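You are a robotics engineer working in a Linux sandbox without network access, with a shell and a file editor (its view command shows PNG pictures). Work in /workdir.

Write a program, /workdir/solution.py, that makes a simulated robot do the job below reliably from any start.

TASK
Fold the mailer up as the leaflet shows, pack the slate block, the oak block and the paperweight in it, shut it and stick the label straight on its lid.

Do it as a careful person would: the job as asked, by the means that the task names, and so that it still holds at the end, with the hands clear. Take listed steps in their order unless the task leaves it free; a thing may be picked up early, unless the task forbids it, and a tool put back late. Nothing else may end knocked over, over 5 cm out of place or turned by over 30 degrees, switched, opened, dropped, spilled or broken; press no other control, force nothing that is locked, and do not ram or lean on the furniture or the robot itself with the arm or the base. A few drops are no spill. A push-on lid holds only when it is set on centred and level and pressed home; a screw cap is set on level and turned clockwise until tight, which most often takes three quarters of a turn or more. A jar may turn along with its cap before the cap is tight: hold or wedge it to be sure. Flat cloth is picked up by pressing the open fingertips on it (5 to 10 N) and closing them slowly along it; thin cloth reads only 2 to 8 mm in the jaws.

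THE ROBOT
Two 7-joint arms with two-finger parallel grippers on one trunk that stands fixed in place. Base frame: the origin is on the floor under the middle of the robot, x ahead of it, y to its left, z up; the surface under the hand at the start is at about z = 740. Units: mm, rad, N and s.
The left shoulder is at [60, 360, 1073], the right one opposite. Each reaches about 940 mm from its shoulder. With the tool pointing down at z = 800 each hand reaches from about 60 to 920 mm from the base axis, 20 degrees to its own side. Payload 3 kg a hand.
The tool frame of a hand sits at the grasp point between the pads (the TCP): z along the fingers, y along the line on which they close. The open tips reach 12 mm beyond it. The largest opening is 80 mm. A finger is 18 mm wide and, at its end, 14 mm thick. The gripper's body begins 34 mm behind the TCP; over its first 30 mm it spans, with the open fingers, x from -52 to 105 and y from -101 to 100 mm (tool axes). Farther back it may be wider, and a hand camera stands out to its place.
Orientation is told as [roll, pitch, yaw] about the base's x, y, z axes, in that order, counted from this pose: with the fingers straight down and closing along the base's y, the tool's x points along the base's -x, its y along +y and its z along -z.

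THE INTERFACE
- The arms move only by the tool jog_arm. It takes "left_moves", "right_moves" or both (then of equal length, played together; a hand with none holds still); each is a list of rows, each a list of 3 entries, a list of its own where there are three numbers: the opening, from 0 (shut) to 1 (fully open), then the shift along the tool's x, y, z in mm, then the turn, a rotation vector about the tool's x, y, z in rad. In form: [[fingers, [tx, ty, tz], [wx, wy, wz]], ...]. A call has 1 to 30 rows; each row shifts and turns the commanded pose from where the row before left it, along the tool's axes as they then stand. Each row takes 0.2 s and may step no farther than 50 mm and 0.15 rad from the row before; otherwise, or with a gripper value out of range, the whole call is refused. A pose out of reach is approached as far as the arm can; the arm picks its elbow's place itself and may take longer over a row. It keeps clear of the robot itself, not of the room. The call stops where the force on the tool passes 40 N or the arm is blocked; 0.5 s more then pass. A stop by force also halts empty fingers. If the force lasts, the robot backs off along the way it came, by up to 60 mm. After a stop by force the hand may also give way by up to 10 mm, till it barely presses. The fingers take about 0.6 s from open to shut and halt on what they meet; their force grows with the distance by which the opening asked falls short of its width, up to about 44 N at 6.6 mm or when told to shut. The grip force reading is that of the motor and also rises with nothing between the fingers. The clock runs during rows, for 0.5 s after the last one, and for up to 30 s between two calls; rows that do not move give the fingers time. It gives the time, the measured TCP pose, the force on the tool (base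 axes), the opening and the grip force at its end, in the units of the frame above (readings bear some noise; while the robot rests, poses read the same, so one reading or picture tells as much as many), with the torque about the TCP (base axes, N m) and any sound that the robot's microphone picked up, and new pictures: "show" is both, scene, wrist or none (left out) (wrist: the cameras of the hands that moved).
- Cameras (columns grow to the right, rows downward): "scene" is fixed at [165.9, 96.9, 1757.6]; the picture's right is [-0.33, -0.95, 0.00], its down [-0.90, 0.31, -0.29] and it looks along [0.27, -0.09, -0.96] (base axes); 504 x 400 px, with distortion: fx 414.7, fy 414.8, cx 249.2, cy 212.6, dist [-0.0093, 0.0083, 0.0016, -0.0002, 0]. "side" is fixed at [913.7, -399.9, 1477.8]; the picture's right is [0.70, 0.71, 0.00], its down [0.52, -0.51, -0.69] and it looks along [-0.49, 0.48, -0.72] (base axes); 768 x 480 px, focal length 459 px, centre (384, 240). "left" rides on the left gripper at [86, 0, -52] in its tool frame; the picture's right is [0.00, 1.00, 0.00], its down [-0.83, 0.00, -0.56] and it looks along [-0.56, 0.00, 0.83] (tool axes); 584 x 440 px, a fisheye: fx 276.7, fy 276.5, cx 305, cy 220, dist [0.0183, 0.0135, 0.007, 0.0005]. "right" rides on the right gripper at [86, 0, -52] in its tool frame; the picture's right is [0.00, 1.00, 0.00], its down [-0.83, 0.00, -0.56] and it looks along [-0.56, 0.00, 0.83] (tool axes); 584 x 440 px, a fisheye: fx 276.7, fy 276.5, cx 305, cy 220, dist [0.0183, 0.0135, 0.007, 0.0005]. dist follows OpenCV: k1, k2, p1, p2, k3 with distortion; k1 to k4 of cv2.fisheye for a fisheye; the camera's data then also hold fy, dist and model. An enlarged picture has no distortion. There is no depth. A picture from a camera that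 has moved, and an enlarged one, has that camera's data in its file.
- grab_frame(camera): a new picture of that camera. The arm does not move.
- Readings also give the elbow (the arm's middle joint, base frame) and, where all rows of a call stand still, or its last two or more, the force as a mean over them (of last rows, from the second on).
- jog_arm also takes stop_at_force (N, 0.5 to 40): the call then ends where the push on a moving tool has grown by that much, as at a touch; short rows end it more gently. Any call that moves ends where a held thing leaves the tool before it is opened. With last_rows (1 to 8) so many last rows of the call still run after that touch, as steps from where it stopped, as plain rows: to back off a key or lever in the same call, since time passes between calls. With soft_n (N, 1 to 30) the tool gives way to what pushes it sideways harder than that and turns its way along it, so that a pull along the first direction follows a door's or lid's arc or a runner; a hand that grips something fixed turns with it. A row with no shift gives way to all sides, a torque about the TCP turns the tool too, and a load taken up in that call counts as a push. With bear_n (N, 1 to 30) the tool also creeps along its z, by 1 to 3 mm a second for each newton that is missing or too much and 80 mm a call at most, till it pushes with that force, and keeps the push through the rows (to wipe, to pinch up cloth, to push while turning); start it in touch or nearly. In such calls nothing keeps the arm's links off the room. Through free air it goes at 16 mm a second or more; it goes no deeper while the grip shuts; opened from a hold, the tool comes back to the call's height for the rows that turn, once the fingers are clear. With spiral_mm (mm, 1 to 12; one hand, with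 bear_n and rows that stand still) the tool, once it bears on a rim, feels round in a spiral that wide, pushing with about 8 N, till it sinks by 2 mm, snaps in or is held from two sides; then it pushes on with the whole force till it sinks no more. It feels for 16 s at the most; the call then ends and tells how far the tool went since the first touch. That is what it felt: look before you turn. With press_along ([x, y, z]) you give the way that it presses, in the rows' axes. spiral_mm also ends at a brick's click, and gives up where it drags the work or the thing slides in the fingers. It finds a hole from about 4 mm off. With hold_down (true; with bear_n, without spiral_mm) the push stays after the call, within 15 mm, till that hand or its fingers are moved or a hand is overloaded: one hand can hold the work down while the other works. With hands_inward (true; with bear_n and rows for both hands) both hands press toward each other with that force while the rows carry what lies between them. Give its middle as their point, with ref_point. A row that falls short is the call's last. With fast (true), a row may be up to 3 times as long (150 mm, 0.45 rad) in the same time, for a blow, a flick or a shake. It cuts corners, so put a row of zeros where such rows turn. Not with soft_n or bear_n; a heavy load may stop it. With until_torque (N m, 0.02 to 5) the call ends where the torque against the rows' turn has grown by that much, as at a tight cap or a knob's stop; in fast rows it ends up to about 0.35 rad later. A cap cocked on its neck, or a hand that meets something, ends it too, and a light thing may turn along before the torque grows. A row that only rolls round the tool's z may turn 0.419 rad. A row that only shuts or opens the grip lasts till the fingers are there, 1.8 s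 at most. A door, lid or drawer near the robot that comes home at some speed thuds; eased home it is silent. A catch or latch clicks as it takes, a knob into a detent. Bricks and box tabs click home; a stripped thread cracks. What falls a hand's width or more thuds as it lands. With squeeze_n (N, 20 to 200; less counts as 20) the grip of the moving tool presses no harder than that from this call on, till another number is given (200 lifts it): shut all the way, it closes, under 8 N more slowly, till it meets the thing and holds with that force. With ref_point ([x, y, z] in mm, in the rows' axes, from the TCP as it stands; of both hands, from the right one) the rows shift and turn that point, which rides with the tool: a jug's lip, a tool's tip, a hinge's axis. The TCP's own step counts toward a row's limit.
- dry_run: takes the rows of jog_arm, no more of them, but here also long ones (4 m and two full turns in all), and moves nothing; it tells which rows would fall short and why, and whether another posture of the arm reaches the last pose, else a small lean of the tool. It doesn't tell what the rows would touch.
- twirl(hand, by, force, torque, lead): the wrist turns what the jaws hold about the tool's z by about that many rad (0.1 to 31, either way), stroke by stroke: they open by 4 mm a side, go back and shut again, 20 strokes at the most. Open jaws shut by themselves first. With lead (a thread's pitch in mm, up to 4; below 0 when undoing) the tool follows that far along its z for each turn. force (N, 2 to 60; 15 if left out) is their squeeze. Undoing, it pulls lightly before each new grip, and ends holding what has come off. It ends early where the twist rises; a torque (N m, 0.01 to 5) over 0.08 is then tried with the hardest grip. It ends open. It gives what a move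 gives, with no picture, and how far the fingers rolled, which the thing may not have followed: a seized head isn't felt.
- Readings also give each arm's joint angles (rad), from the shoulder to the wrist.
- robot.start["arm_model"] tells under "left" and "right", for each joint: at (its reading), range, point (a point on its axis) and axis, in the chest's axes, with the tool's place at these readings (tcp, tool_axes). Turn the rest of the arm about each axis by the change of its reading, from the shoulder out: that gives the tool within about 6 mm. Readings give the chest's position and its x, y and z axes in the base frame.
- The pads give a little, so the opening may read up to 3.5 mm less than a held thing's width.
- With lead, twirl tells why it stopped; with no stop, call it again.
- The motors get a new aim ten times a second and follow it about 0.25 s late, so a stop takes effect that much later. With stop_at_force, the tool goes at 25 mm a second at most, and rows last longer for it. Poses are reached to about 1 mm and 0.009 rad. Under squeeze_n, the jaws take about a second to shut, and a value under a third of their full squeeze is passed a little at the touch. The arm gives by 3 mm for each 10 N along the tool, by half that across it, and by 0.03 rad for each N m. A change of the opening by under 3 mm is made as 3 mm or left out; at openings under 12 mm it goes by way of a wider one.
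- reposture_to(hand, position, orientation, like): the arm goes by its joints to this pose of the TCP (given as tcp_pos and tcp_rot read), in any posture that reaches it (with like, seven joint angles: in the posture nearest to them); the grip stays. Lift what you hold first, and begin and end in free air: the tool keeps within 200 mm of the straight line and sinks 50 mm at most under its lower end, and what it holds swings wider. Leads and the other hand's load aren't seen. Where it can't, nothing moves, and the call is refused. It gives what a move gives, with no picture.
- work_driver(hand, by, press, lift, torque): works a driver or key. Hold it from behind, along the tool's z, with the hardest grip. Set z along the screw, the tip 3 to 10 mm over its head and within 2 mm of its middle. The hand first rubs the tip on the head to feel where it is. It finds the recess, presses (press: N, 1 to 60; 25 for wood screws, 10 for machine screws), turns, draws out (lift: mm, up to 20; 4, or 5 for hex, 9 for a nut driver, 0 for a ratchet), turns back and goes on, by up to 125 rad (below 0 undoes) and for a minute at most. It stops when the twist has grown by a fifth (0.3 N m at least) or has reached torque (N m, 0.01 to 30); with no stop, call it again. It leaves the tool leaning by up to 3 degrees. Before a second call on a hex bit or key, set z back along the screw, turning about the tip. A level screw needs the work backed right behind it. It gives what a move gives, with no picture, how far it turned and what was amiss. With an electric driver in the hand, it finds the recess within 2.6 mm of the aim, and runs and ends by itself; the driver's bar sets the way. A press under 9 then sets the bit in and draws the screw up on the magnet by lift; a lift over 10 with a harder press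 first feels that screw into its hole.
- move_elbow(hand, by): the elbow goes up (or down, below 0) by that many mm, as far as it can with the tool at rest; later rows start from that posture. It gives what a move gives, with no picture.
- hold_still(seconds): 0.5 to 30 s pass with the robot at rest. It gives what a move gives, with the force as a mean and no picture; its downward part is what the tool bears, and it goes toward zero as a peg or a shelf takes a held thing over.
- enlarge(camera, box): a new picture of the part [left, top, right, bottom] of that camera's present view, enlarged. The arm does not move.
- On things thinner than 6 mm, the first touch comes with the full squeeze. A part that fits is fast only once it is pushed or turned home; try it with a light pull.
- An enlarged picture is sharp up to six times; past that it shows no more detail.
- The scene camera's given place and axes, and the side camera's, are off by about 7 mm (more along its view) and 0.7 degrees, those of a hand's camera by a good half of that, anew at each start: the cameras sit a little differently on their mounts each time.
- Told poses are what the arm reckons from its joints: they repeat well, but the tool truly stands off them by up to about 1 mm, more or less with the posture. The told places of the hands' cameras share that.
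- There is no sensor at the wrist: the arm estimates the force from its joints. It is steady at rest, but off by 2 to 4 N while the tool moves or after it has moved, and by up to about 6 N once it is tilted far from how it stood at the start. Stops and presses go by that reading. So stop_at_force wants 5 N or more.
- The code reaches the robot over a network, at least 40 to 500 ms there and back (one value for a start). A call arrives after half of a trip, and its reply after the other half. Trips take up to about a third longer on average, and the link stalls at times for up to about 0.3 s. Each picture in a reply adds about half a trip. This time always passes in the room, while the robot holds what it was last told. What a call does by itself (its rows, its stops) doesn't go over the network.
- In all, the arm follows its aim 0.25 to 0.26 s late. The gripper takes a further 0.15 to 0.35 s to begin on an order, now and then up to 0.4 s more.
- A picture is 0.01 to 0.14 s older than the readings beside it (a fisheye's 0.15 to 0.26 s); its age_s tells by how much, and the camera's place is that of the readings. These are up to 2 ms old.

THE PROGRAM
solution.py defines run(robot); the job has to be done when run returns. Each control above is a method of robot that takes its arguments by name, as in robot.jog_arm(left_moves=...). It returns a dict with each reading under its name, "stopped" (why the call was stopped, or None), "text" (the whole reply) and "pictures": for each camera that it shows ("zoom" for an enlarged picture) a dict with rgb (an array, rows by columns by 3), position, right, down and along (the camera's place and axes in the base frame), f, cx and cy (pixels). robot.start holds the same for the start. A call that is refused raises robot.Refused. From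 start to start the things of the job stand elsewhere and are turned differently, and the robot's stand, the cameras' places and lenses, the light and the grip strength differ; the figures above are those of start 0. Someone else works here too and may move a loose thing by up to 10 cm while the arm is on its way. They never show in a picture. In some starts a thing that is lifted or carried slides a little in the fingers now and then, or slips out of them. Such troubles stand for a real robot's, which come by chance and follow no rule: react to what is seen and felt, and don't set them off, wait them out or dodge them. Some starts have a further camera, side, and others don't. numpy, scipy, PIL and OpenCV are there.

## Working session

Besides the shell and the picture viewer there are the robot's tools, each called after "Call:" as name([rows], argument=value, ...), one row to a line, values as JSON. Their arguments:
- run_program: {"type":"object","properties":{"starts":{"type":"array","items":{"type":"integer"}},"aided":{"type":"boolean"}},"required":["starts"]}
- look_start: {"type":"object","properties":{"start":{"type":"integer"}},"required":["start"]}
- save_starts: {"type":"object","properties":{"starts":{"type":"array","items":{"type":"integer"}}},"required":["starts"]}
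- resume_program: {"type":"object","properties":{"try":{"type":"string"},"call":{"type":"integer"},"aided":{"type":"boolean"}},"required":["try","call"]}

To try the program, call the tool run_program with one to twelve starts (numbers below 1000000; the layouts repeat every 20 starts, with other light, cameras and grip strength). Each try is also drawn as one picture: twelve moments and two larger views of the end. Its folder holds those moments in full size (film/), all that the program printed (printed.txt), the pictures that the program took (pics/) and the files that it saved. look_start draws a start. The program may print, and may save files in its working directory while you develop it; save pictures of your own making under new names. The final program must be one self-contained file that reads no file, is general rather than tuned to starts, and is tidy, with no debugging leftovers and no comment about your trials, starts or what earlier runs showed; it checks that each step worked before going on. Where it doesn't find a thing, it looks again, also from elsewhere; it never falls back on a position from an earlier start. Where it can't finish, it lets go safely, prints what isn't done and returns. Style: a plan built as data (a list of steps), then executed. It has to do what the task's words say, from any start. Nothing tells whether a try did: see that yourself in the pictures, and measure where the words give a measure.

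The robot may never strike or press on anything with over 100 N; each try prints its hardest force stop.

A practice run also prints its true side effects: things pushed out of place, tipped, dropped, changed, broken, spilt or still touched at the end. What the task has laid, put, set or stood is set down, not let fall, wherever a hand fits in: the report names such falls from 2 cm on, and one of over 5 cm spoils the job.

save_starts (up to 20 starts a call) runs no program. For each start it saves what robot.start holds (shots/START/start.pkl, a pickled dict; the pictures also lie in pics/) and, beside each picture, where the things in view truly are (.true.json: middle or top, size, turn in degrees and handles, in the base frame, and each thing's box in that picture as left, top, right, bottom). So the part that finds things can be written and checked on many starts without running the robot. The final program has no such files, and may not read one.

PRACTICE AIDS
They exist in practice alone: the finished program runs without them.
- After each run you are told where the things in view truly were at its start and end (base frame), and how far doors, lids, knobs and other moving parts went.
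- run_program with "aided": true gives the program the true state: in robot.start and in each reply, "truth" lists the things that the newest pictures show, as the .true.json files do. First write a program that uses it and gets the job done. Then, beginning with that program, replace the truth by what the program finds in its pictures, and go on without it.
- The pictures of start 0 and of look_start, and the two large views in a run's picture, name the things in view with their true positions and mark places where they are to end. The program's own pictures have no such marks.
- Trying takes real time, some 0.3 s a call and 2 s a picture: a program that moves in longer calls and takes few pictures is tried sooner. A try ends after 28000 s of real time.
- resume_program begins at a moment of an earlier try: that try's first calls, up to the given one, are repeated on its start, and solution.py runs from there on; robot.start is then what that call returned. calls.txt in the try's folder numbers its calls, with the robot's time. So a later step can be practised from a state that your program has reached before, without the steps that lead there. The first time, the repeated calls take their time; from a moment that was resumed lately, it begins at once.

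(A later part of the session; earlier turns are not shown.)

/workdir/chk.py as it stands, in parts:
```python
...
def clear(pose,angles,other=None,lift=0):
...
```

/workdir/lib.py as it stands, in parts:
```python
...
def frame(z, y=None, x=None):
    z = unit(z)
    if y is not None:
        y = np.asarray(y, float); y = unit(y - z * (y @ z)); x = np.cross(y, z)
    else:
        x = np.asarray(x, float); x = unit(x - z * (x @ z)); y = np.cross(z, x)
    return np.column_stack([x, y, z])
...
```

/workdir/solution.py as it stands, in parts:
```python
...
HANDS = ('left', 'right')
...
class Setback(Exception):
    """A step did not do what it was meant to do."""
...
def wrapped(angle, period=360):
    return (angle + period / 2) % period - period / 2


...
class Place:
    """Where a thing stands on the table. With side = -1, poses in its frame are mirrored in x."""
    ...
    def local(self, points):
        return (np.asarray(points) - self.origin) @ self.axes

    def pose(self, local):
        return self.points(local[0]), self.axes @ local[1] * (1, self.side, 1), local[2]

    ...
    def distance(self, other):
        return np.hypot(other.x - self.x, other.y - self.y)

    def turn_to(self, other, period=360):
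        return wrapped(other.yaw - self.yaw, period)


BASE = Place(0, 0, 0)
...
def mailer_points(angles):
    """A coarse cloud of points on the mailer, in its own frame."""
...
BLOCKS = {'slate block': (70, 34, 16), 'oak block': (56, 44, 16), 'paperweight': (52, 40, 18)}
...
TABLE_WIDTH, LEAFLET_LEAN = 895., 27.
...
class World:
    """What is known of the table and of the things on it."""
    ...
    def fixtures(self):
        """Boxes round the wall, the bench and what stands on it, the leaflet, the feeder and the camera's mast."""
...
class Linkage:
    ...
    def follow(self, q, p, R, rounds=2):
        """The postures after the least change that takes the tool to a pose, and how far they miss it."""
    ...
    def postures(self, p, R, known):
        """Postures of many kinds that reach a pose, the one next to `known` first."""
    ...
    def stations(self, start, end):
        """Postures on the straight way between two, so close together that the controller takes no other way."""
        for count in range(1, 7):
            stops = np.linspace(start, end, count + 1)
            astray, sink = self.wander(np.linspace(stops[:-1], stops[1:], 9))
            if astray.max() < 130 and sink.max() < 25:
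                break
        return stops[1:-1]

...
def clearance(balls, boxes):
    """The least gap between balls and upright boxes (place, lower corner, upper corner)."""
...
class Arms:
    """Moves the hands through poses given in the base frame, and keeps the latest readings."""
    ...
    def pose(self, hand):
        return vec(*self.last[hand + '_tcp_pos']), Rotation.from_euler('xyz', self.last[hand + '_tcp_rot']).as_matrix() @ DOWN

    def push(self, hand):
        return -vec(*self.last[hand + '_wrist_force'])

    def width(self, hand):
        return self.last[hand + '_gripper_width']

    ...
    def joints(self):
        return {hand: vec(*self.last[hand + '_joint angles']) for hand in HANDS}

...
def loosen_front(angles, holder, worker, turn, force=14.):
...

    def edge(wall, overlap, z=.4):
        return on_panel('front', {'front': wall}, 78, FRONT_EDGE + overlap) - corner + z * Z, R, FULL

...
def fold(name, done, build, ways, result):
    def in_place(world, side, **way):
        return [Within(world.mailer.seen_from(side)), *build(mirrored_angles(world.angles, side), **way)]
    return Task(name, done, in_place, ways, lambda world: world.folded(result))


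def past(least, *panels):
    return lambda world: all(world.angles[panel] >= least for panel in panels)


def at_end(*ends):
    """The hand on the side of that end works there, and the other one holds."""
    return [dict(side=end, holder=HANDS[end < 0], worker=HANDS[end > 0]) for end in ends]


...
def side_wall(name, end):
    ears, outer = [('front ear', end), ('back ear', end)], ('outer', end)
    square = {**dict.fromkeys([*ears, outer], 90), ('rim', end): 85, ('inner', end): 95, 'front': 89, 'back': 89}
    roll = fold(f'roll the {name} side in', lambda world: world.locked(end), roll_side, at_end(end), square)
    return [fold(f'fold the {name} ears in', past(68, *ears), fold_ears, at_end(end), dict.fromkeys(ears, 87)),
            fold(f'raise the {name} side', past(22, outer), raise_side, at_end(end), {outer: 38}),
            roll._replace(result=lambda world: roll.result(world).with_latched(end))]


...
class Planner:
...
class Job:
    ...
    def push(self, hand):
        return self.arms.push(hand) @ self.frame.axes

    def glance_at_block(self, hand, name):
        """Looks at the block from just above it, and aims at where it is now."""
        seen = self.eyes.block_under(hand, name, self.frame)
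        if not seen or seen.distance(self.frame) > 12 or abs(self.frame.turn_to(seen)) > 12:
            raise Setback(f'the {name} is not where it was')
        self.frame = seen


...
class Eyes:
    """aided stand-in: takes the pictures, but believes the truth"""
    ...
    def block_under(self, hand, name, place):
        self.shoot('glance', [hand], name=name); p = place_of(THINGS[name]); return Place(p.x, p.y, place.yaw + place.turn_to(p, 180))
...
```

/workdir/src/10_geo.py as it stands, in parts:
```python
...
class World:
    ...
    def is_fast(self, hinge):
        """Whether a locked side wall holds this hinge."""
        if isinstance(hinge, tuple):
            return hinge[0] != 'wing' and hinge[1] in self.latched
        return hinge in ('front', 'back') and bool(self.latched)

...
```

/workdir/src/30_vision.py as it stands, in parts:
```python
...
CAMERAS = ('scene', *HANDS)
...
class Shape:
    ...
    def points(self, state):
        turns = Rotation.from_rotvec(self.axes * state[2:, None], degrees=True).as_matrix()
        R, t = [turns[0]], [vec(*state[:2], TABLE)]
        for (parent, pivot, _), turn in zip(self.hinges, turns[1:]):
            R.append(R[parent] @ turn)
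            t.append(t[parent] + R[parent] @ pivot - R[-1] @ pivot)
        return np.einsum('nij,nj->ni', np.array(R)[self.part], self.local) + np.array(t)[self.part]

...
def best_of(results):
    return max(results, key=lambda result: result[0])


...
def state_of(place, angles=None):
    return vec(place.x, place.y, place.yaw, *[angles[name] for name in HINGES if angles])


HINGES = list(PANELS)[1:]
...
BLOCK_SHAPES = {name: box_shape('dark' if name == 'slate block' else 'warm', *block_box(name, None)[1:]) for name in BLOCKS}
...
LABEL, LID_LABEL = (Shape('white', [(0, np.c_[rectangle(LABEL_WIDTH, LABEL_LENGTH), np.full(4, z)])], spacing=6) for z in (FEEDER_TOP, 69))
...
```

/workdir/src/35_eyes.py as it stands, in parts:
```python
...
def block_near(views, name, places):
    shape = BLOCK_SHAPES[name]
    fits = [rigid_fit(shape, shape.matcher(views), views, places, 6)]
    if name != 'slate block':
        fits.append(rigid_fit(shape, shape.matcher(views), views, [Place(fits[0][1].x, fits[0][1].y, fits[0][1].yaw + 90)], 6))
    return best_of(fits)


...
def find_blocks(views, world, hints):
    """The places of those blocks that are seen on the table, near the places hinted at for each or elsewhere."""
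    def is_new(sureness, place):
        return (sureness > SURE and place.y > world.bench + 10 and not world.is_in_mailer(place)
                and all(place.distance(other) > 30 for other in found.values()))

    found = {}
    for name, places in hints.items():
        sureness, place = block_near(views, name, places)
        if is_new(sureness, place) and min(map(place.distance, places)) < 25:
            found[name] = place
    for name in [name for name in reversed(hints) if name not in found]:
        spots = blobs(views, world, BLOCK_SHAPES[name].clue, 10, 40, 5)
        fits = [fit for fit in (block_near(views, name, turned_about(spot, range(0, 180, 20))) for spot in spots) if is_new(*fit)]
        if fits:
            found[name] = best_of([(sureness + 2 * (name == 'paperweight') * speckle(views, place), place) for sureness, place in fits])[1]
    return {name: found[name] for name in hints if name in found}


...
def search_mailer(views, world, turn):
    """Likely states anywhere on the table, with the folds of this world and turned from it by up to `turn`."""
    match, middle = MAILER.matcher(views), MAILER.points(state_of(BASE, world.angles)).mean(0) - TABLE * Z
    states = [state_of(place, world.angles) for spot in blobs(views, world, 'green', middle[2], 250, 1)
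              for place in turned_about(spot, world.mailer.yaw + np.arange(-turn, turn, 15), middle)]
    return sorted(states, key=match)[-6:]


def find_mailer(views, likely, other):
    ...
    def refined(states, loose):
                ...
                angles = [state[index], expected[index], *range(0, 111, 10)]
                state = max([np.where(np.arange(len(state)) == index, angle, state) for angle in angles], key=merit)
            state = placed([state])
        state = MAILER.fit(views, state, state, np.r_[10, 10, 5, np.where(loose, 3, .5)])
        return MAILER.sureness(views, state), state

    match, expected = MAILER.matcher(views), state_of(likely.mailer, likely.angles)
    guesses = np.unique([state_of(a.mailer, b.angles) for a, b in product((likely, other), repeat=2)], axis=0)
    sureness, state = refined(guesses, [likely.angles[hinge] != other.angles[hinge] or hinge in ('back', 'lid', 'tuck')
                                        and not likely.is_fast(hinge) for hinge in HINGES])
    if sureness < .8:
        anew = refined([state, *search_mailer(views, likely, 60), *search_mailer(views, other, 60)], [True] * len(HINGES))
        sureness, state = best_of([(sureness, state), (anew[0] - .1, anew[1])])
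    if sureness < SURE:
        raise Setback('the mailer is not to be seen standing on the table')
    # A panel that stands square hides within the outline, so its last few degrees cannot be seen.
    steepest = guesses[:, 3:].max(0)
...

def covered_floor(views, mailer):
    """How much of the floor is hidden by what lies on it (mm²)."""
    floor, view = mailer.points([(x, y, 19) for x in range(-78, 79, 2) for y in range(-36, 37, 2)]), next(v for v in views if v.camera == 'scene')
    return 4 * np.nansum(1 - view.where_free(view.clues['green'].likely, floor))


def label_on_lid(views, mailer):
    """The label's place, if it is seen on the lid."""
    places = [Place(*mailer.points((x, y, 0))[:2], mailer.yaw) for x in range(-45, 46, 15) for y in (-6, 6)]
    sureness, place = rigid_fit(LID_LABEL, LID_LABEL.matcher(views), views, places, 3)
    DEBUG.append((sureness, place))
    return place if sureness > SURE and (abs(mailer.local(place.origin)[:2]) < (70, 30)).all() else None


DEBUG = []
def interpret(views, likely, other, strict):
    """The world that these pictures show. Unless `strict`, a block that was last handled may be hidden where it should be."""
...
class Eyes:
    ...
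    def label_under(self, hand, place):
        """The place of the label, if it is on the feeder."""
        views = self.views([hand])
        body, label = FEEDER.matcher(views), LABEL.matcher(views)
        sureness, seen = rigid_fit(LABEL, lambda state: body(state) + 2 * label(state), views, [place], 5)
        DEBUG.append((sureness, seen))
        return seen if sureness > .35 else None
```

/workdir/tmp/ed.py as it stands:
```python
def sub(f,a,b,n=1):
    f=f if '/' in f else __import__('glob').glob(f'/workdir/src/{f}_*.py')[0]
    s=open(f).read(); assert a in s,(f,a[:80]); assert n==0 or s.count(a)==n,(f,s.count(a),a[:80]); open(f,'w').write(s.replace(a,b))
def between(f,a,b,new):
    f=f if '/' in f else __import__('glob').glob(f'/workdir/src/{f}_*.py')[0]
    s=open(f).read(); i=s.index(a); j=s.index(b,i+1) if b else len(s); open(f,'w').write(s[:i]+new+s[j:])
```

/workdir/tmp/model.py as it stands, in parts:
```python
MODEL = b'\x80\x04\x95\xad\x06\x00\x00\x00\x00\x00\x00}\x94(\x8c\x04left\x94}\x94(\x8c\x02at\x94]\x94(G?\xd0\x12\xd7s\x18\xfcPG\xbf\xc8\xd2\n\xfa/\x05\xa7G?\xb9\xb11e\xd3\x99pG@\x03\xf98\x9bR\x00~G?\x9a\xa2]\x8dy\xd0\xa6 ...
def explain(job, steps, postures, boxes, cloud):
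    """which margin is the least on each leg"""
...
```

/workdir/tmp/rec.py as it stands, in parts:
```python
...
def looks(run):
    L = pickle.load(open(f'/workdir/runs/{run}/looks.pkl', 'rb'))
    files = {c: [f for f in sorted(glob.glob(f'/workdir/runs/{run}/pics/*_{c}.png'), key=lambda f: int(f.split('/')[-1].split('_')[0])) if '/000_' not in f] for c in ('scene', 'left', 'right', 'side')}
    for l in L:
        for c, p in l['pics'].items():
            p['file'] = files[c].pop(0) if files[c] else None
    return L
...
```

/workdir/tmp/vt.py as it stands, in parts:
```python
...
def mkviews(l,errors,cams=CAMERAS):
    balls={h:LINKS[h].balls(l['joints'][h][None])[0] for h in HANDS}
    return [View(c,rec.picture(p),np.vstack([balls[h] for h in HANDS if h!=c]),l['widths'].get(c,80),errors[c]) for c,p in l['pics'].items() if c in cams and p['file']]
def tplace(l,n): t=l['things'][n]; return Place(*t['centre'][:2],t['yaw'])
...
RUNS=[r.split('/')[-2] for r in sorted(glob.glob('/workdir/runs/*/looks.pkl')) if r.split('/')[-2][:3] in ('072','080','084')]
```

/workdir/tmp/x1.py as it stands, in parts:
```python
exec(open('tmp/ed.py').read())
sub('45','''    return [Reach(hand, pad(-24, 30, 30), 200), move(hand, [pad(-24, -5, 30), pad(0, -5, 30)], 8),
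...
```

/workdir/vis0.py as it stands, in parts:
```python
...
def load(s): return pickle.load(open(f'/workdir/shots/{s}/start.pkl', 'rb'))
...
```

View /workdir/tmp/a.png

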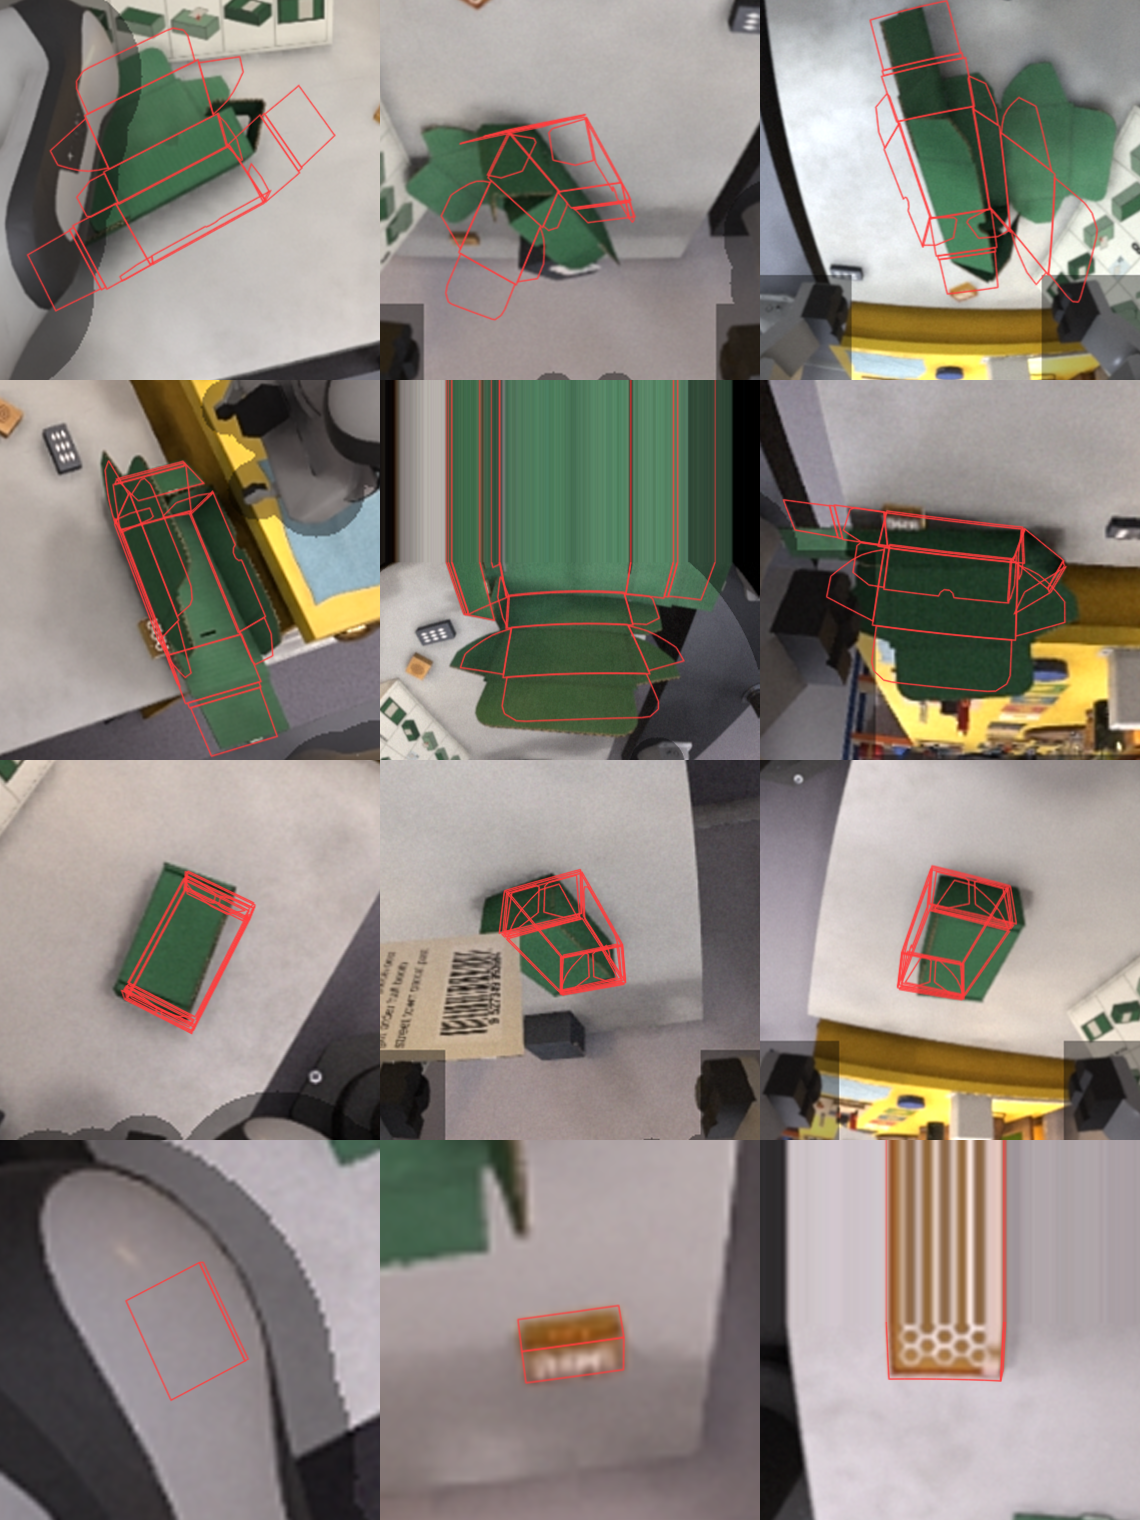

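```bash
cd /workdir && python3 - <<'EOF'
exec(open('tmp/ed.py').read())
between('35',"    sureness, state = refined(guesses,","def covered_floor(","""    sureness, state = refined(guesses, [abs(likely.angles[hinge] - other.angles[hinge]) > 8 or hinge in ('back', 'lid', 'tuck')
                                        and not likely.is_fast(hinge) for hinge in HINGES])
    if sureness < .8:
        anew = refined([state, *search_mailer(views, likely, 60), *search_mailer(views, other, 60)], [True] * len(HINGES))
        sureness, state = best_of([(sureness, state), (anew[0] - .1, anew[1])])
    if sureness < .55:
        raise Setback('the mailer is not to be seen standing on the table')
    angles = dict(zip(HINGES, state[3:]))
    for world, hinge in product((other, likely), HINGES):      # the last few degrees of a square fold hide within the outline
        if 80 < world.angles[hinge] < angles[hinge] + 14 and (hinge != 'back' or likely.latched):
            angles[hinge] = world.angles[hinge]
    return Place(*state[:3]), angles


""")
between('35',"    for name, places in hints.items():\n        sureness, place = block_near","    for name in [name for name in reversed","""    for name, places in hints.items():
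        unmoved = [(BLOCK_SHAPES[name].sureness(views, state_of(place)) + .15, place) for place in places]
        sureness, place = best_of([*unmoved, block_near(views, name, places)])
        if is_new(sureness, place) and min(map(place.distance, places)) < 25:
            found[name] = place
""")
sub('35',"    DEBUG.append((sureness, place))\n","")
sub('35',"        DEBUG.append((sureness, seen))\n","")
sub('35',"DEBUG = []\n","")
sub('60',"""        if not seen or seen.distance(self.frame) > 12 or abs(self.frame.turn_to(seen)) > 12:
            raise""","""        if seen:
            self.world = replace(self.world, blocks={**self.world.blocks, name: seen})
        if not seen or seen.distance(self.frame) > 12 or abs(self.frame.turn_to(seen)) > 12:
            raise""")
sub('50',"fold(f'fold the {name} ears in', past(68, *ears), fold_ears, at_end(end), dict.fromkeys(ears, 87)),","fold(f'fold the {name} ears in', lambda world: past(68, *ears)(world) or past(22, outer)(world), fold_ears, at_end(end),\n                 dict.fromkeys(ears, 87)),")
sub('15',"if astray.max() < 130 and sink.max() < 25:","if astray.max() < 130 and sink.max() < 25 and abs(end - start).max() < 1.3 * count:")
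sub('40',"def edge(wall, overlap, z=.4):","def edge(wall, overlap, z=.6):")
EOF
cat > tmp/dev4.py <<'EOF'


# ---------------------------------------------------------------- development harness (logging only; the truth is never used to act)
np.set_printoptions(precision=1, suppress=True, linewidth=200)
import time, pickle
def things(r):
    t = r.get('truth') or []
    if isinstance(t, dict): t = t['things']
    return {x['name']: x for x in t}
def place_of(t): return Place(*t['centre'][:2], t['yaw'])
SHORT = {'left':'l','right':'r','front':'F','back':'B','wall':'','ear':'e','outer':'O','inner':'I','top':'T','lid':'L','wing':'w','tuck':'K','flap':'','mailer':''}
KEY = {'F': 'front', 'B': 'back', 'L': 'lid', 'K': 'tuck'}
for c, s in (('r', 1), ('l', -1)):
    KEY.update({c + 'Fe': ('front ear', s), c + 'Be': ('back ear', s), c + 'O': ('outer', s), c + 'T': ('rim', s), c + 'I': ('inner', s), c + 'Lw': ('wing', s)})
YEK = {v: k for k, v in KEY.items()}
def short(r): return {''.join(SHORT.get(w, w) for w in n.split()): x['now'] for n, x in things(r).items() if 'now' in x and n.startswith('mailer')}
def brief(a): return ' '.join(f'{YEK[k]}={v:.0f}' for k, v in a.items() if k in YEK and abs(v) > 2.5 and not (abs(v - 90) < 4 and isinstance(k, tuple) and k[0] != 'wing' and a.get(('inner', k[1]), 0) > 80 and k[0] != 'inner'))
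def pl(p): return f'({p.x:.0f},{p.y:.0f},{wrapped(p.yaw):.0f})' if p else None
LOG = open('log.txt', 'w')
def log(*a): print(*a, file=LOG, flush=True)
LOUD = [False]
def say(*a):
    log(*a)
    if LOUD[0]: print(*a)
_call = Arms.call
CALLS, LINK, THINGS, STEP, JOBS, RECORDS = [0], {}, {}, [''], [], []
def call(self, name, **kw):
    before = self.joints(); poses = {h: self.pose(h) for h in HANDS}; CALLS[0] += 1
    try: _call(self, name, **kw)
    except Setback as e: log(f'  {CALLS[0]} {STEP[0]} REFUSED {e}'); raise
    THINGS.update(things(self.last))
    if name == 'grab_frame': return
    for h in HANDS:
        q = np.array(kw['like']) if kw.get('hand') == h and 'like' in kw else None
        if kw.get(h + '_moves') and not self.last['stopped']:
            (p, R), q = poses[h], before[h]
            for o, d, w in kw[h + '_moves']:
                p = p + R @ d; R = R @ Rotation.from_rotvec(w).as_matrix(); q = LINK[h].follow(q[None], p, R)[0][0]
        if q is not None and abs(q - self.joints()[h]).max() > .3:
            log(f"   DEVIATES {CALLS[0]} {name} {h} from {before[h].round(2).tolist()} model {q.round(2).tolist()} real {self.joints()[h].round(2).tolist()}")
    notes = [l for l in self.last['text'].split('\n') if not l.startswith(('t:', 'left_', 'right_', 'chest', 'stopped in', 'left joints', 'right joints', 'truth', 'picture', 'stops so far')) and l.strip()]
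    m = things(self.last).get('mailer'); w = JOBS[0].world; ref = place_of(THINGS['mailer']) if 'mailer' in THINGS else w.mailer if w else BASE
    log(f"  {CALLS[0]} {STEP[0]} {name[:4]} t={self.last['t']:.0f} " + (f"[{brief({KEY[k]: v for k, v in short(self.last).items()})}] m{np.round(m['centre']).astype(int).tolist()},{m['yaw']:.0f},{m['tilt']} " if m else '')
        + ' '.join(f"{h[0]}{np.round(self.push(h)).astype(int).tolist()}w{self.width(h):.0f}" + (f"@{ref.local(self.pose(h)[0]).round(1).tolist()}" if kw.get(h + '_moves') else '') for h in HANDS).replace(', ', ',') + (' NOTE ' + ' / '.join(notes)[:200] if notes else ''))
Arms.call = call
def execute(self, steps, postures=None):
    self.put_backs = {}
    for index, step in enumerate(steps):
        self.posture = postures.get(index) if postures else None; STEP[0] = f'{index}{type(step).__name__[0]}'
        try: getattr(self, type(step).__name__.lower())(*step)
        except Setback as e:
            say(f'   SETBACK call {CALLS[0]} step {STEP[0]}: {str(e)[:150]}'); raise
Job.execute = execute
_rehearse, _next = Planner.rehearse, Planner.next_plan
WAYS = {}
def rehearse(self, world, task, way, at_least):
    plan = _rehearse(self, world, task, way, at_least); WAYS[id(plan.steps)] = ','.join(str(v)[:1] if isinstance(v, str) else str(v) for v in way.values()); WAYS['n'] = WAYS.get('n', 0) + 1; return plan
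def next_plan(self, world, stage):
    pickle.dump(dict(world=plain(world), errors=JOBS[0].eyes.errors), open(f'w{CALLS[0]}.pkl', 'wb'))
    t = time.process_time(); WAYS.clear(); plan = _next(self, world, stage)
    if plan:
        to = pl(plan.outcome.mailer) if plan.name.startswith('slide') else [pl(p) for n, p in plan.outcome.blocks.items() if n in plan.name] if 'aside' in plan.name else ''
        err = ''
        if 'mailer' in THINGS:
            T = place_of(THINGS['mailer']); d = T.local(world.mailer.origin)[:2]
            if np.hypot(*d) > 2 or abs(T.turn_to(world.mailer)) > 1.2: err = f' ERR{d.round(1).tolist()},{T.turn_to(world.mailer):.1f}'
        say(f"{CALLS[0]} t={self.arms.last['t']:.0f} {pl(world.mailer)}{err} [{brief(world.angles)}] > {plan.name} {to} {WAYS[id(plan.steps)]} m={plan.margin:.0f} ({WAYS['n']}r {time.process_time() - t:.0f}s)")
        if plan.margin < 14:
            class J: arms, linkages = self.arms, self.linkages
            for line in explain(J, plan.steps, plan.postures, world.fixtures(), cKDTree(world.mailer.points(mailer_points(world.angles)))): log('      ', line)
            log('       hands vs boxes', [round(float(clearance(plan.reach, [b]))) for b in world.fixtures()])
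    return plan
Planner.rehearse, Planner.next_plan = rehearse, next_plan
def plain(w):
    def p(v): return ('place', v.x, v.y, v.yaw, v is NOWHERE) if isinstance(v, Place) else {k: p(x) for k, x in v.items()} if isinstance(v, dict) else v
    return {k: p(v) for k, v in vars(w).items()}
def unplain(d):
    def p(v): return (NOWHERE if v[4] else Place(*v[1:4])) if isinstance(v, tuple) and v[:1] == ('place',) else {k: p(x) for k, x in v.items()} if isinstance(v, dict) else v
    w = World(**p(d)); w.leaflet = Place(w.leaflet.x, w.leaflet.y, w.leaflet.yaw, lean=LEAFLET_LEAN); return w
_views, _interpret, _look = Eyes.views, interpret, Eyes.look
def views(self, cameras=CAMERAS):
    pics = {}
    out = []
    for c in cameras:
        out += _views(self, [c]); p = dict(self.arms.last['pictures'][c]); p.pop('rgb', None); p['call'] = CALLS[0]; pics[c] = p
    RECORDS.append(dict(tag='views', pics=pics, joints=self.arms.joints(), widths={h: self.arms.width(h) for h in HANDS}, things=dict(THINGS), errors=dict(self.errors), step=STEP[0], frame=(JOBS[0].frame.x, JOBS[0].frame.y, JOBS[0].frame.yaw)))
    pickle.dump(RECORDS, open('looks.pkl', 'wb'))
    return out
def interpret(views, likely, other, strict):
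    RECORDS[-1].update(likely=plain(likely), other=plain(other), count=len(views)); pickle.dump(RECORDS, open('looks.pkl', 'wb'))
    try: w = _interpret(views, likely, other, strict)
    except Setback as e: say(f'   SETBACK look {len(RECORDS) - 1}: {e}'); raise
    log(f'   look {len(RECORDS) - 1}', {n[0]: pl(p) for n, p in w.blocks.items()}, 'feeder', pl(w.feeder), f'filled {w.filled:.0f}', 'label', pl(w.label), {n[0]: pl(place_of(THINGS[n])) for n in (*BLOCKS, 'label') if n in THINGS} or '')
    return w
Eyes.views = views
def noted(name):
    f = getattr(Eyes, name)
    def g(self, *a):
        seen = f(self, *a); n = a[1] if len(a) > 2 else 'label'
        log(f'   {name} {len(RECORDS) - 1}', pl(a[-1]), '->', pl(seen), pl(place_of(THINGS[n])) if n in THINGS else ''); return seen
    setattr(Eyes, name, g)
noted('block_under'); noted('label_under')
_init = Job.__init__
def init(self, robot):
    if 'arm_model' not in robot.start: robot.start['arm_model'] = pickle.loads(MODEL)
    _init(self, robot); LINK.update(self.linkages); THINGS.update(things(robot.start)); JOBS[:] = [self]
Job.__init__ = init
EOF
cat > dev.sh <<'EOF'
#!/bin/bash
cd /workdir; cat src/[1-6]*.py tmp/dev4.py tmp/model.py "$@" > solution.py
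EOF
cat > final.sh <<'EOF'
#!/bin/bash
cd /workdir; cat src/[1-6]*.py > solution.py
EOF
chmod +x dev.sh final.sh; tail -c 200 src/30_vision.py | od -c | tail -3; for f in src/*; do tail -c 3 $f | od -c | head -1; done
cat > tmp/v4.py <<'EOF'
exec(open('/workdir/tmp/vt.py').read())
class E(Eyes):
    def views(s,c): return mkviews(s.l,s.errors,c)
for r in RUNS:
    L=rec.looks(r); e=E(None,None); e.errors,w=pickle.load(open(f'/workdir/tmp/cal_{r}.pkl','rb')); out=[]
    _rf=rigid_fit; S=[]
    for i,l in enumerate(L):
        e.l=l
        if not all(p['file'] for p in l['pics'].values()): continue
        if l['tag']=='glance':
            T=tplace(l,l['name']); h=list(l['pics'])[0]; p=e.block_under(h,l['name'],Place(T.x+4,T.y-3,T.yaw+4))
            out.append(f"{l['name'][0]}{p.x-T.x:.1f},{p.y-T.y:.1f},{T.turn_to(p):.0f}" if p else f"{l['name'][0]}NONE{i}")
        if l['tag']=='label' or l['tag']=='held' and L[i-1]['tag']=='label':
            T=tplace(L[3],'label'); h=l.get('hand') or list(l['pics'])[0]; p=e.label_under(h,w.feeder)
            out.append(f"{l['tag']}{p.x-T.x:.1f},{p.y-T.y:.1f},{T.turn_to(p):.1f} {LABEL.sureness(e.views([h]),state_of(p)):.2f}" if p else f"{l['tag']}NONE")
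    print(r,' | '.join(out))
EOF
python3 tmp/v4.py 2>&1 | grep -v Warn
```

```text
0000260   0   ,       1   5   0   )   ]   )   ]   ,       s   p   a   c
0000300   i   n   g   =   3   0   )  \n
0000310
0000000  \n  \n  \n
0000000  \n  \n  \n
0000000  \n  \n  \n
0000000  \n  \n  \n
0000000   0   )  \n
0000000   n   e  \n
0000000  \n  \n  \n
0000000  \n  \n  \n
0000000  \n  \n  \n
0000000   )   )  \n
072_start0 s2.3,1.5,1 | p0.6,0.9,1 | p1.9,-0.1,1
072_start12 s-0.7,0.6,0 | o-0.9,0.8,0
072_start13 s-0.1,-0.6,-0 | p-1.1,-1.3,-0 | p-0.5,-0.6,0
072_start8 s-2.6,0.1,0 | o-2.8,0.2,-0
080_start21 oNONE6 | p0.7,-1.9,-0 | s4.1,1.6,0 | s1.5,-0.0,1 | o2.7,-0.2,0 | p1.4,-0.0,-0
080_start23 oNONE6 | p-0.6,0.8,0 | p-0.4,1.6,0
080_start29 s0.3,-0.4,-0 | o0.3,-1.9,-0
080_start31 s0.8,2.5,0 | oNONE8 | p-0.4,0.9,0 | oNONE12 | oNONE14
080_start36 s-0.3,-2.7,0 | s1.2,-0.5,0 | oNONE10 | p-0.2,-1.9,-0 | s-0.1,-2.5,-0 | p0.0,2.0,0 | s0.9,-0.2,0 | o0.5,-1.0,-1 | p1.2,-0.1,-0
084_start22 o0.8,-0.6,1 | s0.8,1.1,-0 | o1.7,0.9,-0 | p1.5,-1.0,0 | label-1.9,-0.0,0.6 0.88 | heldNONE
084_start27 s-0.7,1.5,0 | p-0.5,1.5,-1 | s-0.1,1.2,0 | o0.1,1.2,0 | o-0.5,1.7,0 | o-0.2,0.7,-0 | p-0.9,2.4,-0 | label-1.7,-0.7,0.6 0.92 | heldNONE
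084_start33 s-1.7,2.9,-0 | s1.2,-1.0,-1 | p0.1,1.9,-0 | p-1.2,2.2,-0 | p0.0,0.6,0 | s0.3,0.9,0 | s0.2,0.6,0 | o-0.1,0.8,0 | p-0.7,1.2,-0 | label-2.2,-1.1,-0.4 0.89 | heldNONE
084_start38 o1.6,-0.4,-0 | p-0.6,-1.9,-0 | s-0.2,1.6,-1 | o1.4,0.1,-0 | o-2.2,-1.0,0 | p-2.1,-0.1,0 | label-0.8,0.9,0.3 0.79 | heldNONE
084_start41 o-1.0,-1.0,-0 | p-0.1,-1.6,0 | s1.0,0.0,-0 | o2.0,-0.4,0 | p1.3,-0.8,-0 | label-0.6,2.3,-0.2 0.88 | heldNONE | labelNONE | heldNONE
084_start44 s1.0,1.0,1 | p-1.9,-0.3,0 | s0.3,2.3,1 | s-0.0,-0.6,1 | oNONE25 | p0.5,1.5,-0 | label-1.2,1.8,1.0 0.75 | heldNONE
```

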